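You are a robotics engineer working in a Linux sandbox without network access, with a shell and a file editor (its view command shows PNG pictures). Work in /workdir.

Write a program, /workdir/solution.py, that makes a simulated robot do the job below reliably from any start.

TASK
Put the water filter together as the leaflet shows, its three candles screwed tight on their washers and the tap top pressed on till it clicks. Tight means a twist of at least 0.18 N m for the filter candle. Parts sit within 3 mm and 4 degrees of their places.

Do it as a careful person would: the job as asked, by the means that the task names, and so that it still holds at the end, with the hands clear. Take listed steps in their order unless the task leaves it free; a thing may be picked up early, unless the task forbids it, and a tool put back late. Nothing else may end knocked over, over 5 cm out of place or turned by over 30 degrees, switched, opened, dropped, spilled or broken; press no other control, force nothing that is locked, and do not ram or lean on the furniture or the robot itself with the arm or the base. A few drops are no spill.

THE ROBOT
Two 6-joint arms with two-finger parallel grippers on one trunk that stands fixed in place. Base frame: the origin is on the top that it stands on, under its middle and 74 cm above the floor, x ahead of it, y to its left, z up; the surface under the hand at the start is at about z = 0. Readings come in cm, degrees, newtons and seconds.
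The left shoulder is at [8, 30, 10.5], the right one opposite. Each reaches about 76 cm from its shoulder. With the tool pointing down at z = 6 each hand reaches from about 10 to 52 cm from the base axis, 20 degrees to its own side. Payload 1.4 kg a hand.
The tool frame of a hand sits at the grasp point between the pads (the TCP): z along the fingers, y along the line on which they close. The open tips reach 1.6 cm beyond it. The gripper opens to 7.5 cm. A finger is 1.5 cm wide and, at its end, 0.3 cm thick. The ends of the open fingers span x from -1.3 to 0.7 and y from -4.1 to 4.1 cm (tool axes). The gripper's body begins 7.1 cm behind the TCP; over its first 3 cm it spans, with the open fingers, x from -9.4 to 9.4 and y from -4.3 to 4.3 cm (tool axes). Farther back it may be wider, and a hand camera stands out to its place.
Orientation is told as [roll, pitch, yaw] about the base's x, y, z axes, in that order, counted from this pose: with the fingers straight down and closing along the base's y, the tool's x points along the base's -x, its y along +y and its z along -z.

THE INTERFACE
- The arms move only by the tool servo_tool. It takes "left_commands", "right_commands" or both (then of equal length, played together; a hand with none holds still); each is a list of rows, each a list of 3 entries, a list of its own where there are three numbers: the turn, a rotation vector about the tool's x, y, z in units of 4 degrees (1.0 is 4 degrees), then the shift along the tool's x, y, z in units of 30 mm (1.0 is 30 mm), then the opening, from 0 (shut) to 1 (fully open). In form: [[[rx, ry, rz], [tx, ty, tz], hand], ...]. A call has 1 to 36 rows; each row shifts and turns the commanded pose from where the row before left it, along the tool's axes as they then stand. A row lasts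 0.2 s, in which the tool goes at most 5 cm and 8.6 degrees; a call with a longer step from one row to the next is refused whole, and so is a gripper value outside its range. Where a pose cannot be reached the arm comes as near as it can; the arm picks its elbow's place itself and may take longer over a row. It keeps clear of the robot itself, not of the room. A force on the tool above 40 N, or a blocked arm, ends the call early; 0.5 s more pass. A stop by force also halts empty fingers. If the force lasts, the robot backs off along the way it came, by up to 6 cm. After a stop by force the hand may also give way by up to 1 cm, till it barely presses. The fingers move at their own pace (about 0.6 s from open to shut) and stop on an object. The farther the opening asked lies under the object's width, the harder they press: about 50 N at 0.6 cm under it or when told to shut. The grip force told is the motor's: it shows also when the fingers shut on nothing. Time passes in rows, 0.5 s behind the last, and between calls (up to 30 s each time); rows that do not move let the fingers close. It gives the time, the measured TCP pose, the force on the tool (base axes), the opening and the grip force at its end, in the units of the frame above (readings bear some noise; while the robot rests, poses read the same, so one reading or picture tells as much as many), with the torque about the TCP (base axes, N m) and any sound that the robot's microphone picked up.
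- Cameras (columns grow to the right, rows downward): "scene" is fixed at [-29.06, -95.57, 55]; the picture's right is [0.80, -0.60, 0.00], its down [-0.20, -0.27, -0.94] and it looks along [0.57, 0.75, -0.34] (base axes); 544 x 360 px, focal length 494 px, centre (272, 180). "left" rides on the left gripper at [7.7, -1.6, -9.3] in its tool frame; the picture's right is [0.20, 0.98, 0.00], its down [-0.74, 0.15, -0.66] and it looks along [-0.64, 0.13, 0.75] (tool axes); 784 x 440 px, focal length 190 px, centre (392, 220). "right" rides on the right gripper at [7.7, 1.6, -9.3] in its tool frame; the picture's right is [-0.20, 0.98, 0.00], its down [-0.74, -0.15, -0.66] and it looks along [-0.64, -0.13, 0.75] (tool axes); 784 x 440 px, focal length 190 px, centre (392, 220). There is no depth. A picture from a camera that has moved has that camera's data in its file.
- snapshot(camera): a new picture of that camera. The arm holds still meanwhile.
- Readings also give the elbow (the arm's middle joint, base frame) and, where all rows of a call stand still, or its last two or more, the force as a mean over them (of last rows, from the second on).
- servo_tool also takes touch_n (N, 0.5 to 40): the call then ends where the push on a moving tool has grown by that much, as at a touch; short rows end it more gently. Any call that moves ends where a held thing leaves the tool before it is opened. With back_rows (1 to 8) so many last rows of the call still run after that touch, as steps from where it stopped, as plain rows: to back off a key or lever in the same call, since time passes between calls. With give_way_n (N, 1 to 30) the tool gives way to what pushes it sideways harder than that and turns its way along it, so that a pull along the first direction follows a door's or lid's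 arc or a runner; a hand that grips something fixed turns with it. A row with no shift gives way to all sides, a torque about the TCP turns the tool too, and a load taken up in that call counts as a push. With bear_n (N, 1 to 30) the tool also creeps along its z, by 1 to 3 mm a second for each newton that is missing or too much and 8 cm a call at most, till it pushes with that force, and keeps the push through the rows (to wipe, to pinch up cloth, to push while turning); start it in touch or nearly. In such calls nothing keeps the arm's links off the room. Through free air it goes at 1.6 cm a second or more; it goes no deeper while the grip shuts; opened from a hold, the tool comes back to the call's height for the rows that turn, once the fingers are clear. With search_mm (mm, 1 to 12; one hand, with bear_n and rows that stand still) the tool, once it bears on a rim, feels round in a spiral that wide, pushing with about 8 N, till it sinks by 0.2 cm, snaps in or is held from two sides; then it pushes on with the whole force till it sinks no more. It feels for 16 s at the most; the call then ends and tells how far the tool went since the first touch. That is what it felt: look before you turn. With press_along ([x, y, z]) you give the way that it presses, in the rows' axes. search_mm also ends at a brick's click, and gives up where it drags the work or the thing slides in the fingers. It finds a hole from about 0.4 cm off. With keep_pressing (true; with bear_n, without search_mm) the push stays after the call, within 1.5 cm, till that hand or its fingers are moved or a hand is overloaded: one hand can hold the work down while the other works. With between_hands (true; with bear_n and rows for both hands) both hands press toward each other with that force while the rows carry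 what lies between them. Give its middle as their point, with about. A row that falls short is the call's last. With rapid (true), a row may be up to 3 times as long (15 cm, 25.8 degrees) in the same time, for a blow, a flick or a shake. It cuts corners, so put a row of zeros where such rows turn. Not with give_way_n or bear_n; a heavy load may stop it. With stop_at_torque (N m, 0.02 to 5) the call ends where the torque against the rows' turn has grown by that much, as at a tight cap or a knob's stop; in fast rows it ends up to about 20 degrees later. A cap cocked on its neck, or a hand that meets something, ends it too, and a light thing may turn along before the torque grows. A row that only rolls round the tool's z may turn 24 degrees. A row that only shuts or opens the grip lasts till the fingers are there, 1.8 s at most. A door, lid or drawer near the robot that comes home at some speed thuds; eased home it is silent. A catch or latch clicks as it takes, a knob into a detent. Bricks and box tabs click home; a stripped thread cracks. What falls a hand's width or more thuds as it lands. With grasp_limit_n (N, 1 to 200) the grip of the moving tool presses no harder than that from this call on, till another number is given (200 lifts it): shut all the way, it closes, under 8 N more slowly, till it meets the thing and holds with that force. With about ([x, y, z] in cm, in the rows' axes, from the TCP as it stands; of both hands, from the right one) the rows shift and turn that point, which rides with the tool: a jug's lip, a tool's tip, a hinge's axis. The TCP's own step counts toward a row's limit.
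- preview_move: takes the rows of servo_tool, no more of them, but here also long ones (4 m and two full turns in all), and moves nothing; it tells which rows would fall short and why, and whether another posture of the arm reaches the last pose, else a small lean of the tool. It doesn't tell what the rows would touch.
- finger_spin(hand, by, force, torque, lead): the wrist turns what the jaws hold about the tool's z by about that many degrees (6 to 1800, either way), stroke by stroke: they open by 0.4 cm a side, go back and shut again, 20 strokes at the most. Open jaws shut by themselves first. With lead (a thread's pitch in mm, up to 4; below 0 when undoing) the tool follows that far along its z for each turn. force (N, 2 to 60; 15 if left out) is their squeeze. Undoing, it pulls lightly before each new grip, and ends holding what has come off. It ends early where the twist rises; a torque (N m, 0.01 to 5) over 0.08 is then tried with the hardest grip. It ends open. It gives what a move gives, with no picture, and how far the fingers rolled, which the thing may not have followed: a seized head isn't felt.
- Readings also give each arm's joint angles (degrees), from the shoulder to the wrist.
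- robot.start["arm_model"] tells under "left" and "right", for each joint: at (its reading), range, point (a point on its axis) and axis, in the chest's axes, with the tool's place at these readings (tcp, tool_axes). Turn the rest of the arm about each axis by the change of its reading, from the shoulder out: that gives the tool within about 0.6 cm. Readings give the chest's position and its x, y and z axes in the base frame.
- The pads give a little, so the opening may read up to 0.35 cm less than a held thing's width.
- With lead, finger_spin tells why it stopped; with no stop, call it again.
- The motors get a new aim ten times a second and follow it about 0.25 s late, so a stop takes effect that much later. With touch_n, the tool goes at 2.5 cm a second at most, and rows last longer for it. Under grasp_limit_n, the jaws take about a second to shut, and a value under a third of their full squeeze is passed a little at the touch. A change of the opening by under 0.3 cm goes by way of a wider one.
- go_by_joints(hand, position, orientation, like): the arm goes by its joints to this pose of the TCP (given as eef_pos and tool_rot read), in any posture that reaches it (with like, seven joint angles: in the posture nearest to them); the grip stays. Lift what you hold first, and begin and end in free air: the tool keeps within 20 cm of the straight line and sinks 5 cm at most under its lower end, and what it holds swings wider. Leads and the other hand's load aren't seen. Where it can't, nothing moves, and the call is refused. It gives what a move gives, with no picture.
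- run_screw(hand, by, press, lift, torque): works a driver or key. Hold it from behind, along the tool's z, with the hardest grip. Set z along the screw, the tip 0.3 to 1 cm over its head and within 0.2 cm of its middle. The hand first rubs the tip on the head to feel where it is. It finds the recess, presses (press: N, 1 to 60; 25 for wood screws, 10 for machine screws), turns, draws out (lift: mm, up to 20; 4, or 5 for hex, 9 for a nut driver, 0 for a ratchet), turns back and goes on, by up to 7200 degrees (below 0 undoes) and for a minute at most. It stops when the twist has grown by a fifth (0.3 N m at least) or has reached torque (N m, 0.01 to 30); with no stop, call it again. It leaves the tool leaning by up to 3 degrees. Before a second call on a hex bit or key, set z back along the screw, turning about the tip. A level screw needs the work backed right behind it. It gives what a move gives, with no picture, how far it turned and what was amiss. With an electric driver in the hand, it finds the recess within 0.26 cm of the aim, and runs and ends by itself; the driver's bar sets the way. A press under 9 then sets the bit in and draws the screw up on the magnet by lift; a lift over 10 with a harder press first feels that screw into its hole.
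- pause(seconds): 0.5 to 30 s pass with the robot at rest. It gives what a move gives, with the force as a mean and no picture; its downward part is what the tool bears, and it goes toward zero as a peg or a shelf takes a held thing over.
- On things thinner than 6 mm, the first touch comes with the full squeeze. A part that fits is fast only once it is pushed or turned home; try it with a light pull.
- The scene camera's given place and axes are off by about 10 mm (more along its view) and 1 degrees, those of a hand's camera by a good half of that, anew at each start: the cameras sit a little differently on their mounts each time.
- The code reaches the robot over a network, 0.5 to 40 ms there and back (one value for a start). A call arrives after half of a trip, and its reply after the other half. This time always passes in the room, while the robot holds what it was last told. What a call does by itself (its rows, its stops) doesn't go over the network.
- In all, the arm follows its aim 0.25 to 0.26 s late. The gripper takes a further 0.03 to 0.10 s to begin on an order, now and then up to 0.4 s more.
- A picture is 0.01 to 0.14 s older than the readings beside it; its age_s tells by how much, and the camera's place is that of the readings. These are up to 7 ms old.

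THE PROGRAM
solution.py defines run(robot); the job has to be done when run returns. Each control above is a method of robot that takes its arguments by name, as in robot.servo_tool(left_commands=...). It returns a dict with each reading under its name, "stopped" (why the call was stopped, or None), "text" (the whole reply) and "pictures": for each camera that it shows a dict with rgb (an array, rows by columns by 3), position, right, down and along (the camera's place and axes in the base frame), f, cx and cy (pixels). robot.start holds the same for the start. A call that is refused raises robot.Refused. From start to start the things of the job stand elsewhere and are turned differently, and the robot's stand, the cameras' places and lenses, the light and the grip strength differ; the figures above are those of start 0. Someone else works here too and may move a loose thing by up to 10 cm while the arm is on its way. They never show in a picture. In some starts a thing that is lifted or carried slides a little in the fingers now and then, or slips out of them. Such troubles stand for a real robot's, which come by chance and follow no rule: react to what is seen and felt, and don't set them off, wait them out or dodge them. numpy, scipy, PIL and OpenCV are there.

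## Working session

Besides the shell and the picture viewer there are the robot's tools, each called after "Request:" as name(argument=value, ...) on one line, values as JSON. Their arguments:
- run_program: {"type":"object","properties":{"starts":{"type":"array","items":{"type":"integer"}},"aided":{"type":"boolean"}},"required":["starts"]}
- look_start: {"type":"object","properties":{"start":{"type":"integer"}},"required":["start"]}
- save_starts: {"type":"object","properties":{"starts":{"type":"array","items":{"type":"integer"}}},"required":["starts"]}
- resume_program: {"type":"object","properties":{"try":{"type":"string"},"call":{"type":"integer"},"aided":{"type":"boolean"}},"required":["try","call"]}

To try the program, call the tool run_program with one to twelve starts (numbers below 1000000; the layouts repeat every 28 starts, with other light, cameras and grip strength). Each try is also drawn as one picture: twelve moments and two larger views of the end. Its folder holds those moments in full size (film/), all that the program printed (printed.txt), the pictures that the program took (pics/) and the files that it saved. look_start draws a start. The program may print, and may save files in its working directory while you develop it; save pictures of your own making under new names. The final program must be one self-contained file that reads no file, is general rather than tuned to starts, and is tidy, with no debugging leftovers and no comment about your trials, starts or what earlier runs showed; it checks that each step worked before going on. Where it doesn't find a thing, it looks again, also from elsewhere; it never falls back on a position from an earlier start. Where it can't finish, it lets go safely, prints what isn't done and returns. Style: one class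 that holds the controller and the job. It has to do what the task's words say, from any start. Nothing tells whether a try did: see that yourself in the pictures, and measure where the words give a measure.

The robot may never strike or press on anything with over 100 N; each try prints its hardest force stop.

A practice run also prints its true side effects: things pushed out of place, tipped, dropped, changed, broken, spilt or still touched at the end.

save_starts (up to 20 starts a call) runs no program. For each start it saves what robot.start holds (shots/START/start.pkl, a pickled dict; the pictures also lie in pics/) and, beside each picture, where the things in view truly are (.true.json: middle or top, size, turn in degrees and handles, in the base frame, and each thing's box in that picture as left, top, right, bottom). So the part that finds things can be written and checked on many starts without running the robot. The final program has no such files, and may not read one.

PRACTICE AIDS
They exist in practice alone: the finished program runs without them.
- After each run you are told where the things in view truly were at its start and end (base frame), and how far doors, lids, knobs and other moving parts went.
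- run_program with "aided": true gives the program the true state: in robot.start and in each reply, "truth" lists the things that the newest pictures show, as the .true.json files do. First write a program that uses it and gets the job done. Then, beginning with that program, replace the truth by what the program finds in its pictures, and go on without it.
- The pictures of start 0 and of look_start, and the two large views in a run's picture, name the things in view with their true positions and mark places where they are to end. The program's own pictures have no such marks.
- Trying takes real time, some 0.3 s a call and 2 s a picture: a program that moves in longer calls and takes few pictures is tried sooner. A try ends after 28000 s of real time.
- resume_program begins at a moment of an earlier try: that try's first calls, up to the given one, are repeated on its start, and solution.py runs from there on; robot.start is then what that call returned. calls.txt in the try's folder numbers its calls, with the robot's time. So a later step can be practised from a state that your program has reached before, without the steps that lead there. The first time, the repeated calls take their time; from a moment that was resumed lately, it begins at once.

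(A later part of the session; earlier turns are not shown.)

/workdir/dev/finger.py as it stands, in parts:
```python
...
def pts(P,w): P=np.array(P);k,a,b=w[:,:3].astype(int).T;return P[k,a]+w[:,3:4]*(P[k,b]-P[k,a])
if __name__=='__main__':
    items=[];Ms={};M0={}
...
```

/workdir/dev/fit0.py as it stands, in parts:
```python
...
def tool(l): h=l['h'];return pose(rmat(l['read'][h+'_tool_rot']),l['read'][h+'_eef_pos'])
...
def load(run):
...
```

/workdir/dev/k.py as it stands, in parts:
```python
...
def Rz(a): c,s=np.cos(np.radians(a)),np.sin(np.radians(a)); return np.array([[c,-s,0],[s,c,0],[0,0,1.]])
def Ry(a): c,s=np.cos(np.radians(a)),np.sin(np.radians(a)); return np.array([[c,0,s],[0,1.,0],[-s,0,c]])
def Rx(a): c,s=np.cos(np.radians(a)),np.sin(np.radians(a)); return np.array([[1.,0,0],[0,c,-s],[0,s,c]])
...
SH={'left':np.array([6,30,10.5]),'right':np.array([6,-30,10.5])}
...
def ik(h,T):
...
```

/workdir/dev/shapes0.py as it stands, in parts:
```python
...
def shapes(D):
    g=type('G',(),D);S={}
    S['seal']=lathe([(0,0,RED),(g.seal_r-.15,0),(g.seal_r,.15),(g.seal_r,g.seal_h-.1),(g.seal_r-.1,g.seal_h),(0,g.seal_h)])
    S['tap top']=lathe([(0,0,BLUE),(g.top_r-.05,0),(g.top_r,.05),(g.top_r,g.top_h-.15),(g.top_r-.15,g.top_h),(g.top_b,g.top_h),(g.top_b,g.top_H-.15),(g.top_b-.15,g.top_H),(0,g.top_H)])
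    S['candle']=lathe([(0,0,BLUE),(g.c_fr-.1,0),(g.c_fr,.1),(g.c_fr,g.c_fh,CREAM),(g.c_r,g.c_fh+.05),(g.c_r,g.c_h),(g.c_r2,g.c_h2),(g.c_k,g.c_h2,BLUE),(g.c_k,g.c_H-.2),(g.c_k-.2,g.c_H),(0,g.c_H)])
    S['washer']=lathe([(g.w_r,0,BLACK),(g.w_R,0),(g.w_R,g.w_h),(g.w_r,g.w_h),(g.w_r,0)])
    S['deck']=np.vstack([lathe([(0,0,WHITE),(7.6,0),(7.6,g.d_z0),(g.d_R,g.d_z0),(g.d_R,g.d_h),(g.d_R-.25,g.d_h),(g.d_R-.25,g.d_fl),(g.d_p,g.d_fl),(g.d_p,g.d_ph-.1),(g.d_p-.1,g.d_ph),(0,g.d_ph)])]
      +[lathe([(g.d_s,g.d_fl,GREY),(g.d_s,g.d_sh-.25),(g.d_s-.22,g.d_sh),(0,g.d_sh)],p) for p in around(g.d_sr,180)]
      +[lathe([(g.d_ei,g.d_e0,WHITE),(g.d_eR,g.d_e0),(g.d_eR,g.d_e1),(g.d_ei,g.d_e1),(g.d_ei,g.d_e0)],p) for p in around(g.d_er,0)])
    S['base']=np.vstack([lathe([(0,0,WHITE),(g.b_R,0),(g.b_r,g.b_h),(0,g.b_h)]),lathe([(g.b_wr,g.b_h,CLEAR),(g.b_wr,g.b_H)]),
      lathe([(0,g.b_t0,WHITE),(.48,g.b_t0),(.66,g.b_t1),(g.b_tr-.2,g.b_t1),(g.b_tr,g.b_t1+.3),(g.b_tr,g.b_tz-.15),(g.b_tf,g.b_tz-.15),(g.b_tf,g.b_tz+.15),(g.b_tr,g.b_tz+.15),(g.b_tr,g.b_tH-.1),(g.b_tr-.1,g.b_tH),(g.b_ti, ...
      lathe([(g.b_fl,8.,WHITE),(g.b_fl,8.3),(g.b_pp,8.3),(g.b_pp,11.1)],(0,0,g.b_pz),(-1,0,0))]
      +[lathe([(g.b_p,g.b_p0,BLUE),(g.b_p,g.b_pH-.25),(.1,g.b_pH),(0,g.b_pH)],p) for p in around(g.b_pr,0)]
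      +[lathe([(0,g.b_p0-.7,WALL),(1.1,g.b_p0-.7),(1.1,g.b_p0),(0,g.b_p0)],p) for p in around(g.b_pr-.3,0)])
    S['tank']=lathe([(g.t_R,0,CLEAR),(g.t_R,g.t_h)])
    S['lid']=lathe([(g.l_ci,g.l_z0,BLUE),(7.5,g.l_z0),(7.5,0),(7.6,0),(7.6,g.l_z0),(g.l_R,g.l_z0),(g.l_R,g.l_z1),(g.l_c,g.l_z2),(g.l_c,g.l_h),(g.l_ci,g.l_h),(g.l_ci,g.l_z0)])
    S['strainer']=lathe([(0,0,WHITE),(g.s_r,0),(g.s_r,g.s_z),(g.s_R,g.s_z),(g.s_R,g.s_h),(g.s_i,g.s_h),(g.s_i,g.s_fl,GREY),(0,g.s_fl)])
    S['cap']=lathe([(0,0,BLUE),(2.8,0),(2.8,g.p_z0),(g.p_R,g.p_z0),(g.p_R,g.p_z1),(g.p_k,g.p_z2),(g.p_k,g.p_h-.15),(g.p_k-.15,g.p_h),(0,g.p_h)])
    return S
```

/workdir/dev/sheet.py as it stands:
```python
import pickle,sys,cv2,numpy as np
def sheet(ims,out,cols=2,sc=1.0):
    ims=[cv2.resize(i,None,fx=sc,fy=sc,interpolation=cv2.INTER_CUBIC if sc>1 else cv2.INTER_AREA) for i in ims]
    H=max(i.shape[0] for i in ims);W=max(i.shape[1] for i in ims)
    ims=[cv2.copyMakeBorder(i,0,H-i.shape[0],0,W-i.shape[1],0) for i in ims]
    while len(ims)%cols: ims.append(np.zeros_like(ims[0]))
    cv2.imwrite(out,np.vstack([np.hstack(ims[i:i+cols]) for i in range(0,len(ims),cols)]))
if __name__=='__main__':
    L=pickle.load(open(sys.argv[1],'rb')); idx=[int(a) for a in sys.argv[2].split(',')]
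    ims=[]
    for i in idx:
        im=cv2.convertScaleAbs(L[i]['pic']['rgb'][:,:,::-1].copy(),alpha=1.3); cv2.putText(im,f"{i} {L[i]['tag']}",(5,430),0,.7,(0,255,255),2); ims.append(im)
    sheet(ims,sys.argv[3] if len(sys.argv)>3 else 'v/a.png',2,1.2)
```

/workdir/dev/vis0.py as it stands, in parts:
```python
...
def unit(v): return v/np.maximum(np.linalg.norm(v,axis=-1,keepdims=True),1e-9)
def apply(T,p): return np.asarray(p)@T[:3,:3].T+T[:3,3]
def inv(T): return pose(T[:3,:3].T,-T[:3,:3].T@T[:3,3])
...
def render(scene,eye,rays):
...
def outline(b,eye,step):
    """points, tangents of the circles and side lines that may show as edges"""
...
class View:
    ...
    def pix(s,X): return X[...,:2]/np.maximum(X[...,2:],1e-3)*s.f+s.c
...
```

```bash
cd /workdir; cat > dev/err2.py <<'E'
import pickle,sys
from fit0 import *
np.set_printoptions(linewidth=200,suppress=True,precision=2)
L,objs,D=pickle.load(open('dev/ba.pkl','rb'))
def frames(h,q):
    s=-1 if h=='left' else 1;F=[]
    R=Rz(s*q[0]);F.append((SH[h]-[0,0,4],R,s*R[:,2]));p=SH[h]+R@[2,0,0]
    R=R@Ry(q[1]);F.append((p,R,R[:,1]));p=p+R@[0,0,26.4]
    R=R@Ry(q[2]);F.append((p,R,R[:,1]));p=p+R@[-6,0,24.5]
    R=R@Ry(q[3]);F.append((p,R,R[:,1]));p=p+R@[0,0,7.4]
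    R=R@Rx(s*(q[4]-90));F.append((p,R,s*R[:,0]));R=R@Rz(s*q[5]);F.append((p,R,s*R[:,2]))
    return F
def basis(l,prev):
    h=l['h'];T=tool(l);q=ik(h,T);F=frames(h,q);c=l['C'][:3,3];rad=np.pi/180
    tw=lambda p,a:np.r_[np.cross(a,c-p),a]*rad
    J=np.array([tw(p,a) for p,R,a in F]).T
    ms=[(1.5,(F[1][0]+F[2][0])/2,1),(1.,(F[2][0]+F[3][0])/2,2),(.45,F[3][0]*.3+.7*F[4][0],3),(.4,F[4][0]+F[4][1][:,2]*1,4),(.6,F[4][0]+F[5][1]@[.5,0,7],5)]
    tau=np.array([sum(m*.098*np.cross(p-F[i][0],[0,0,-1])@F[i][2] for m,p,k in ms if k>=i) for i in range(6)])
    qm=np.array([30,0,95,55,90,0]);B={}
    B['off']=(J,1.5)
    B['gain']=(J*(q-qm)/57,1.)
    B['sin']=(np.c_[J*np.sin((q-qm)*rad),J*(np.cos((q-qm)*rad)-1)],1.)
    B['sin2']=(np.c_[J*np.sin(2*(q-qm)*rad),J*(np.cos(2*(q-qm)*rad)-1)],.2)
    B['grav']=((J*tau*[1,.2,.2,1,1,1])[:,1:],1.)
    B['tool']=(np.array([np.r_[a*.3,0,0,0] for a in T[:3,:3].T]+[tw(T[:3,3],a) for a in T[:3,:3].T]).T,1.5)
    B['base']=(np.array([np.r_[a*.3,0,0,0] for a in np.eye(3)]+[tw(F[0][0],a)*.5 for a in np.eye(3)]).T,1.)
    B['geo']=(np.array([np.r_[a*.1,0,0,0] for p,R,_ in F[:5] for a in R.T]+[tw(p,a)*.3 for p,R,_ in F[:5] for a in R.T]).T,1.)
    B['back']=(J*np.sign(np.round(q-prev,0)),.3)
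    Cn=T@l['M'];e=np.r_[l['C'][:3,3]-Cn[:3,3],Rot.from_matrix(l['C'][:3,:3]@Cn[:3,:3].T).as_rotvec()]
    return B,e,q
for h in SH:
    I=[];prev=np.zeros(6)
    for l in L:
        if l['h']!=h: continue
        B,e,q=basis(l,prev)
        if np.abs(q-prev).max()<1: continue
        prev=q;cov=np.linalg.inv(l['H']/2+1e-3*np.eye(6))
        if np.sqrt(np.diag(cov))[:3].max()<.15: I.append((B,e,cov,l,q))
    print(h,len(I))
    for names in ['off','tool','off tool','off tool base','off gain','off tool grav','off tool gain','off tool sin','off tool base grav','off tool base geo grav','off tool base gain','off tool base sin','off tool base sin grav','off tool base sin grav geo','off tool base sin sin2 grav geo','off tool base sin grav back']:
        A=[np.hstack([B[n][0]*B[n][1] for n in names.split()]) for B,*_ in I];W=[np.linalg.inv(c+np.diag([.03**2]*3+[.001**2]*3)) for _,_,c,*_ in I]
        H=np.eye(A[0].shape[1])+sum(a.T@w@a for a,w in zip(A,W));g=sum(a.T@w@i[1] for a,w,i in zip(A,W,I));R=[];chi=[]
        for a,w,i in zip(A,W,I):
            r=i[1]-a@np.linalg.solve(H-a.T@w@a,g-a.T@w@i[1]);chi.append(r@w@r/6);T=tool(i[3])
            R.append(np.r_[(r[:3]+np.cross(r[3:],T[:3,3]-i[3]['C'][:3,3]))*10,np.degrees(r[3:])])
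        x=np.linalg.solve(H,g);ev=-.5*(sum(i[1]@w@i[1] for w,i in zip(W,I))-g@x)-.5*np.linalg.slogdet(H)[1]
        print(f'{names:36s}',np.sqrt(np.mean(np.square(R),0)),round(np.mean(chi),2),round(ev))
        if names in('off tool base sin grav','off tool base sin grav back','off gain'):
            k=0
            for n in names.split(): m=I[0][0][n][0].shape[1];print('      ',n,x[k:k+m]*I[0][0][n][1]);k+=m
E
python3 dev/err2.py
```

```text
left 49
off                                  [1.43 1.45 1.09 0.44 0.37 0.23] 18.64 -2660
tool                                 [1.5  0.99 1.06 0.47 0.31 0.24] 17.34 -2475
off tool                             [1.34 0.71 1.02 0.41 0.31 0.23] 13.13 -1838
off tool base                        [0.63 0.72 0.56 0.19 0.2  0.16] 4.16 -625
off gain                             [1.23 1.31 1.04 0.42 0.39 0.23] 16.93 -2352
       off [ 0.67 -0.11 -0.06  0.77  1.11 -1.53]
       gain [-0.2  -0.05 -0.21 -0.72 -0.09 -0.34]
off tool grav                        [1.17 0.72 1.   0.42 0.3  0.23] 12.65 -1740
off tool gain                        [1.3  0.77 0.95 0.41 0.3  0.24] 12.67 -1729
off tool sin                         [1.32 0.84 0.97 0.43 0.31 0.23] 13.4 -1696
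off tool base grav                   [0.6  0.7  0.47 0.17 0.17 0.16] 3.43 -525
off tool base geo grav               [0.6  0.72 0.43 0.18 0.18 0.16] 3.57 -520
off tool base gain                   [0.6  0.74 0.49 0.18 0.16 0.16] 3.38 -514
off tool base sin                    [0.61 0.76 0.5  0.18 0.16 0.16] 3.56 -515
off tool base sin grav               [0.61 0.74 0.47 0.17 0.17 0.16] 3.52 -509
       off [-0.09  0.34  0.02  0.22  0.14 -1.01]
       tool [ 0.33  0.04 -1.03 -0.2   0.33  1.  ]
       base [ 0.81 -0.54 -0.98  0.13 -2.43  0.02]
       sin [-0.21 -0.18 -0.14 -0.33 -0.49 -0.29  0.35 -0.08 -0.14  0.04  0.67  0.18]
       grav [ 0.23  0.26  0.16 -0.89  0.03]
off tool base sin grav geo           [0.63 0.73 0.46 0.18 0.17 0.17] 3.63 -510
off tool base sin sin2 grav geo      [0.64 0.71 0.47 0.18 0.17 0.16] 3.53 -505
off tool base sin grav back          [0.55 0.47 0.46 0.17 0.15 0.13] 2.55 -404
       off [-0.07  0.39  0.33  0.3   0.15 -1.  ]
       tool [ 0.19  0.1  -1.13 -0.2   0.17  0.98]
       base [ 0.85 -0.56 -1.03  0.13 -2.43  0.02]
       sin [-0.03 -0.14 -0.08 -0.23 -0.49 -0.12 -0.07 -0.08 -0.09 -0.06  0.02  0.16]
       grav [ 0.24 -0.07  0.21 -0.22  0.01]
       back [-0.11 -0.04 -0.03 -0.05 -0.05 -0.06]
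right 44
off                                  [2.31 1.95 3.03 0.44 0.63 0.22] 37.16 -4675
tool                                 [2.41 2.22 3.18 0.47 0.6  0.21] 40.07 -5077
off tool                             [2.35 1.63 2.99 0.4  0.61 0.2 ] 32.53 -3851
off tool base                        [1.71 1.14 2.59 0.23 0.57 0.16] 20.19 -2161
off gain                             [2.41 1.64 3.23 0.43 0.66 0.27] 37.53 -4131
       off [-0.88  0.52 -0.56  2.   -1.71 -2.16]
       gain [-0.14  0.04 -0.3  -0.88 -0.36  0.81]
off tool grav                        [2.05 1.79 3.02 0.41 0.64 0.21] 32.32 -3550
off tool gain                        [2.33 1.54 3.29 0.41 0.66 0.23] 35.44 -3743
off tool sin                         [2.42 1.6  3.31 0.43 0.71 0.25] 38.23 -3063
off tool base grav                   [1.75 1.08 2.58 0.21 0.57 0.15] 19.64 -1982
off tool base geo grav               [1.79 1.09 2.63 0.22 0.55 0.15] 20.45 -1946
off tool base gain                   [1.76 1.12 2.52 0.24 0.58 0.16] 19.94 -1935
off tool base sin                    [1.74 1.09 2.42 0.25 0.58 0.17] 20.23 -1323
off tool base sin grav               [1.81 1.11 2.52 0.26 0.6  0.17] 21.69 -1321
       off [-0.46  2.02 -0.9   1.55 -2.18 -0.79]
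       tool [ 0.56 -0.21 -1.1  -0.04  0.28 -0.74]
       base [ 2.14 -0.87 -1.19 -0.34 -2.62 -0.1 ]
       sin [-0.03  1.57 -0.18 -0.06 -0.32 -0.13  0.22 -1.79 -0.7  -1.24  0.71 -1.73]
       grav [-0.95  0.54  0.09  1.1  -0.06]
off tool base sin grav geo           [1.8  1.07 2.44 0.26 0.58 0.17] 20.35 -1168
off tool base sin sin2 grav geo      [1.65 1.02 2.03 0.21 0.52 0.16] 15.6 -751
off tool base sin grav back          [1.79 1.09 2.58 0.27 0.62 0.13] 22.16 -1243
       off [-0.43  1.96 -0.79  1.58 -2.15 -0.78]
       tool [ 0.49 -0.22 -1.11 -0.05  0.23 -0.73]
       base [ 2.13 -0.87 -1.17 -0.31 -2.63 -0.1 ]
       sin [-0.02  1.39 -0.18 -0.06 -0.25  0.   -0.04 -1.79 -0.71 -1.22  0.59 -1.  ]
       grav [-0.85  0.43  0.1   1.1  -0.05]
       back [-0.1   0.   -0.    0.   -0.03 -0.03]
```

```bash
cd /workdir
cat > dev/t3.py <<'E'
import pickle,sys
from fit0 import *
L,objs,D=pickle.load(open('dev/ba.pkl','rb'));S=shapes(D)
def zv(i,name,P,half,N=470,dots=True):
    l=L[i];C=l['C'];v=View(l['pic']);scene=[(S[k[0]],objs[k][0]) for k in l['keys']];j=[k[0] for k in l['keys']].index(name)
    P=apply(scene[j][1],P);c=C[:3,3];a=P-c;Dd=np.linalg.norm(a);a/=Dd;r=unit(np.cross(a,[0,0,1.]));d=np.cross(a,r)
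    uu,vv=np.meshgrid(np.linspace(-half,half,N),np.linspace(-half,half,N));Q=(a*Dd+uu[...,None]*r+vv[...,None]*d)@C[:3,:3]
    u=v.pix(Q).astype('f4');im=cv2.convertScaleAbs(cv2.remap(v.rgb[:,:,::-1].copy(),u[...,0],u[...,1],cv2.INTER_CUBIC),alpha=1.3)
    X,_=outline(scene[j][0],apply(inv(scene[j][1]),c),.012);Y=apply(scene[j][1],X)-c
    dep=render(scene,c,unit(Y))[1];Y=Y[dep>np.linalg.norm(Y,axis=1)-.15]
    for p in Y: cv2.circle(im,(int(round((p@r/(p@a)*Dd/half+1)*(N-1)/2)),int(round((p@d/(p@a)*Dd/half+1)*(N-1)/2))),1,(0,255,0),-1)
    cv2.putText(im,f'{i} D{Dd:.0f} el{-np.degrees(np.arcsin(a[2])):.0f} {N/2/half:.0f}px/cm',(3,14),0,.5,(0,255,255),1);return im
if __name__=='__main__':
    J=[(28,'base',[-10.5,0,5],5),(50,'base',[-11.5,0,6],4),(44,'base',[-4.6,8,16],3),(34,'base',[-4.6,8,16],3),(2,'deck',[-4,-6,1],4.5),(56,'deck',[0,0,1],10),(62,'tank',[0,0,6],11),(62,'tank',[-3,-7,9],4),(20,'lid',[0,0,1],9),(23,'strainer',[0,0,1],5),(23,'cap',[0,0,1],5),(28,'washer',[0,0,0],3)]
    sheet([zv(*j) for j in J],'v/a.png',4)
E
python3 dev/t3.py
```

```text
(no output)
```

View /workdir/v/a.png

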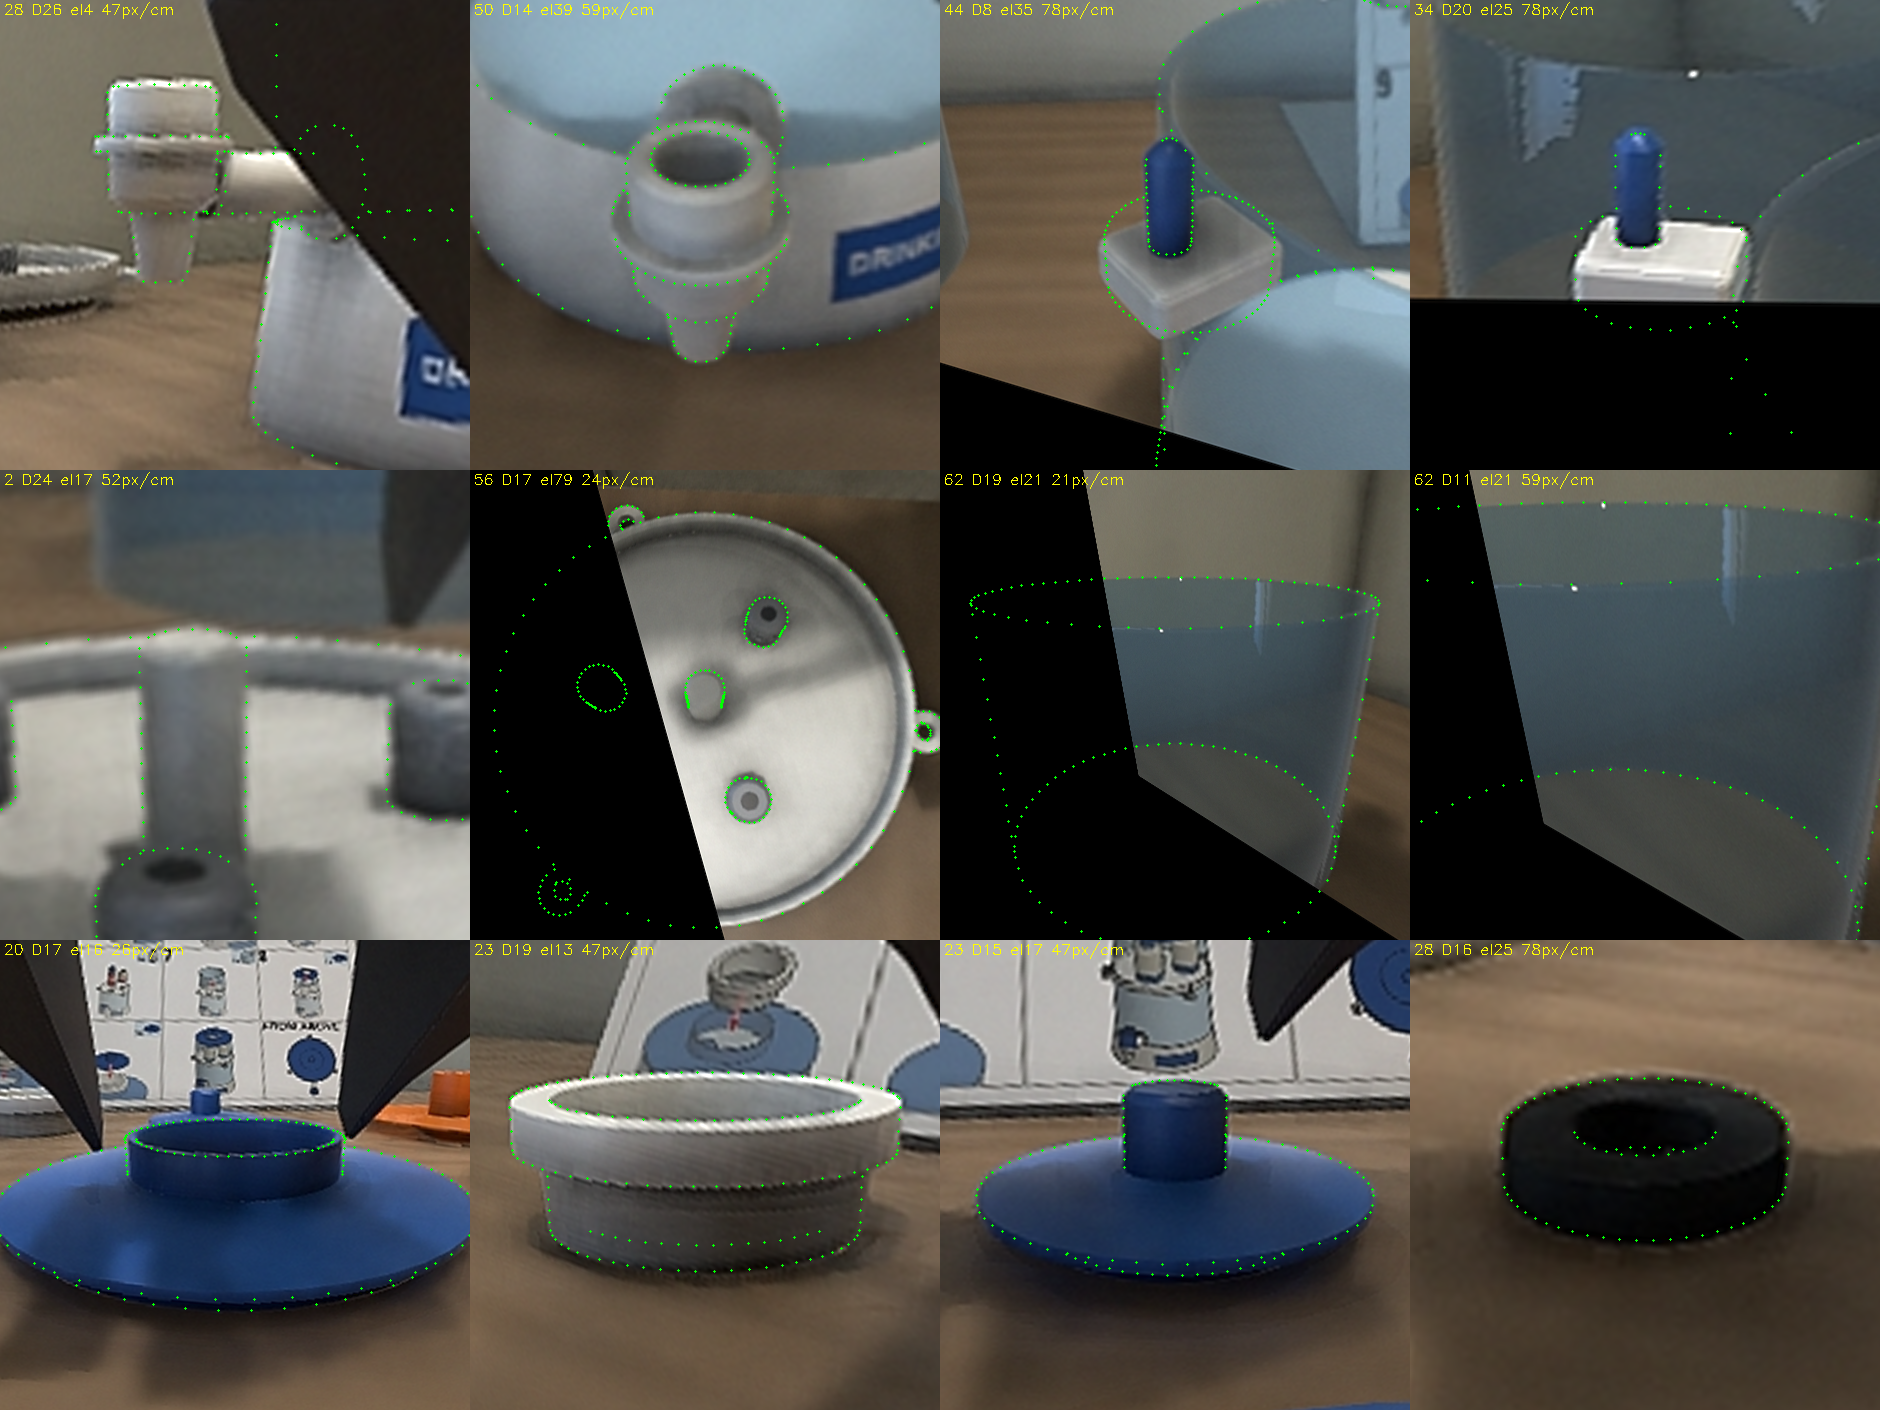

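```bash
cd /workdir; ls; ls dev runs; cat dev/k.py dev/x_lib.py
```

```text
dev
pics
runs
shots
solution.py
src
start0
v
dev:
ba.pkl
ba.py
err.py
err2.py
finger.py
fit0.py
k.py
kin.py
layouts.py
mounts.pkl
rect.py
shapes0.py
sheet.py
t1.py
t2.py
t3.py
vis0.py
x1.py
x2.py
x_lib.py
zoom.py

runs:
002_start1
004_start0
005_start0
006_start0
import numpy as np
from scipy.spatial.transform import Rotation as Rot
R0=np.diag([-1.,1,-1])
def rmat(rpy): return Rot.from_euler('xyz',rpy,degrees=True).as_matrix()@R0
def rpy_of(R): return Rot.from_matrix(R@R0).as_euler('xyz',degrees=True)
def Rz(a): c,s=np.cos(np.radians(a)),np.sin(np.radians(a)); return np.array([[c,-s,0],[s,c,0],[0,0,1.]])
def Ry(a): c,s=np.cos(np.radians(a)),np.sin(np.radians(a)); return np.array([[c,0,s],[0,1.,0],[-s,0,c]])
def Rx(a): c,s=np.cos(np.radians(a)),np.sin(np.radians(a)); return np.array([[1.,0,0],[0,c,-s],[0,s,c]])
def pose(R,p):
    T=np.eye(4);T[:3,:3]=R;T[:3,3]=p;return T
SH={'left':np.array([6,30,10.5]),'right':np.array([6,-30,10.5])}
LO=np.array([-148,-88,2,-88,2,-118.]);HI=np.array([173,118,175,88,178,118.])
def fk(h,q):
    s=-1 if h=='left' else 1
    R=Rz(s*q[0]);p=SH[h]+R@[2,0,0]
    R=R@Ry(q[1]);p=p+R@[0,0,26.4]
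    R=R@Ry(q[2]);p=p+R@[-6,0,24.5]
    R=R@Ry(q[3]);p=p+R@[0,0,7.4]
    R=R@Rx(s*(q[4]-90))@Rz(s*q[5])
    return pose(R,p+R@[4.4,0,16.63])
def ik(h,T):
    s=-1 if h=='left' else 1
    R=T[:3,:3];W=T[:3,3]-R@[4.4,0,16.63]-SH[h]
    a=np.degrees(np.arctan2(W[1],W[0]))
    M=Rz(-a)@R
    b=np.degrees(np.arctan2(M[0,2],M[2,2]))%360; c=-np.degrees(np.arcsin(M[1,2])); d=np.degrees(np.arctan2(M[1,0],M[1,1]))
    r=np.hypot(W[0],W[1])-2-7.4*np.sin(np.radians(b)); z=W[2]-7.4*np.cos(np.radians(b))
    L2=np.hypot(6,24.5);cs=(r*r+z*z-26.4**2-L2**2)/(2*26.4*L2)
    if abs(cs)>1: return None
    e=np.arccos(cs); q2=np.degrees(np.arctan2(r,z)-np.arctan2(L2*np.sin(e),26.4+L2*cs)); q3=np.degrees(e+np.arctan2(6,24.5))
    return np.array([s*a,q2,q3,b-q2-q3,90+s*c,s*d])
def margin(q): return -99 if q is None else min((q-LO).min(),(HI-q).min())
import pickle, os
class Dev:
    def __init__(s,robot):
        s.r=robot; s.last=robot.start; s.log=[]; s.truth=robot.start.get('truth')
        s.cmd={h:s.meas(h) for h in SH}; s.open={h:1. for h in SH}
    def meas(s,h): return pose(rmat(s.last[h+'_tool_rot']),s.last[h+'_eef_pos'])
    def show(s,h,tag=''):
        l=s.last; e=np.linalg.inv(s.cmd[h])@s.meas(h)
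        print(tag,'t',l['time_s'],l[h+'_eef_pos'],l[h+'_tool_rot'],'err',(s.meas(h)-s.cmd[h])[:3,3].round(2),np.degrees(Rot.from_matrix(e[:3,:3]).as_rotvec()).round(1),'F',l[h+'_contact_force'],'gap',l[h+'_finger_gap'],l[h+'_grip_force'],l['stopped'])
    def rows(s,h,Ts,op=None):
        out=[];A=s.cmd[h]
        for B in Ts:
            D=np.linalg.inv(A)@B
            out.append([(np.degrees(Rot.from_matrix(D[:3,:3]).as_rotvec())/4).tolist(),(D[:3,3]/3).tolist(),s.open[h]]);A=B
        return out
    def play(s,h,Ts,**kw):
        for i in range(0,len(Ts),36):
            s.last=s.r.servo_tool(**{h+'_commands':s.rows(h,Ts[i:i+36])},**kw); s.cmd[h]=Ts[i:i+36][-1]
    def line(s,h,B,v=3.5,w=7,**kw):
        A=s.cmd[h];rv=Rot.from_matrix(A[:3,:3].T@B[:3,:3]).as_rotvec()
        n=int(max(np.linalg.norm(B[:3,3]-A[:3,3])/v,np.degrees(np.linalg.norm(rv))/w))+1
        s.play(h,[pose(A[:3,:3]@Rot.from_rotvec(rv*k/n).as_matrix(),A[:3,3]+(B[:3,3]-A[:3,3])*k/n) for k in range(1,n+1)],**kw)
    def joint(s,h,B):
        qa,qb=ik(h,s.cmd[h]),ik(h,B)
        if margin(qb)<0: print('unreachable',B[:3,3],qb); return False
        n=1
        while True:
            Ts=[fk(h,qa+(qb-qa)*k/n) for k in range(n+1)]
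            if all(np.linalg.norm(a[:3,3]-b[:3,3])<4 and np.trace(a[:3,:3].T@b[:3,:3])>1+2*np.cos(np.radians(7.5)) for a,b in zip(Ts,Ts[1:])): break
            n+=1
        s.play(h,Ts[1:]); return True
    def snap(s,h,tag):
        q=s.r.snapshot(camera=h); p=q['pictures'][h]
        s.log.append(dict(tag=tag,h=h,pic=p,read={k:v for k,v in s.last.items() if k not in('pictures','text')},truth=q.get('truth')))
    def save(s): pickle.dump(s.log,open('log.pkl','wb'))
def tp(p,tilt,yaw,roll=0): return pose(Rz(yaw)@Ry(-tilt)@Rx(roll)@R0,p)
```

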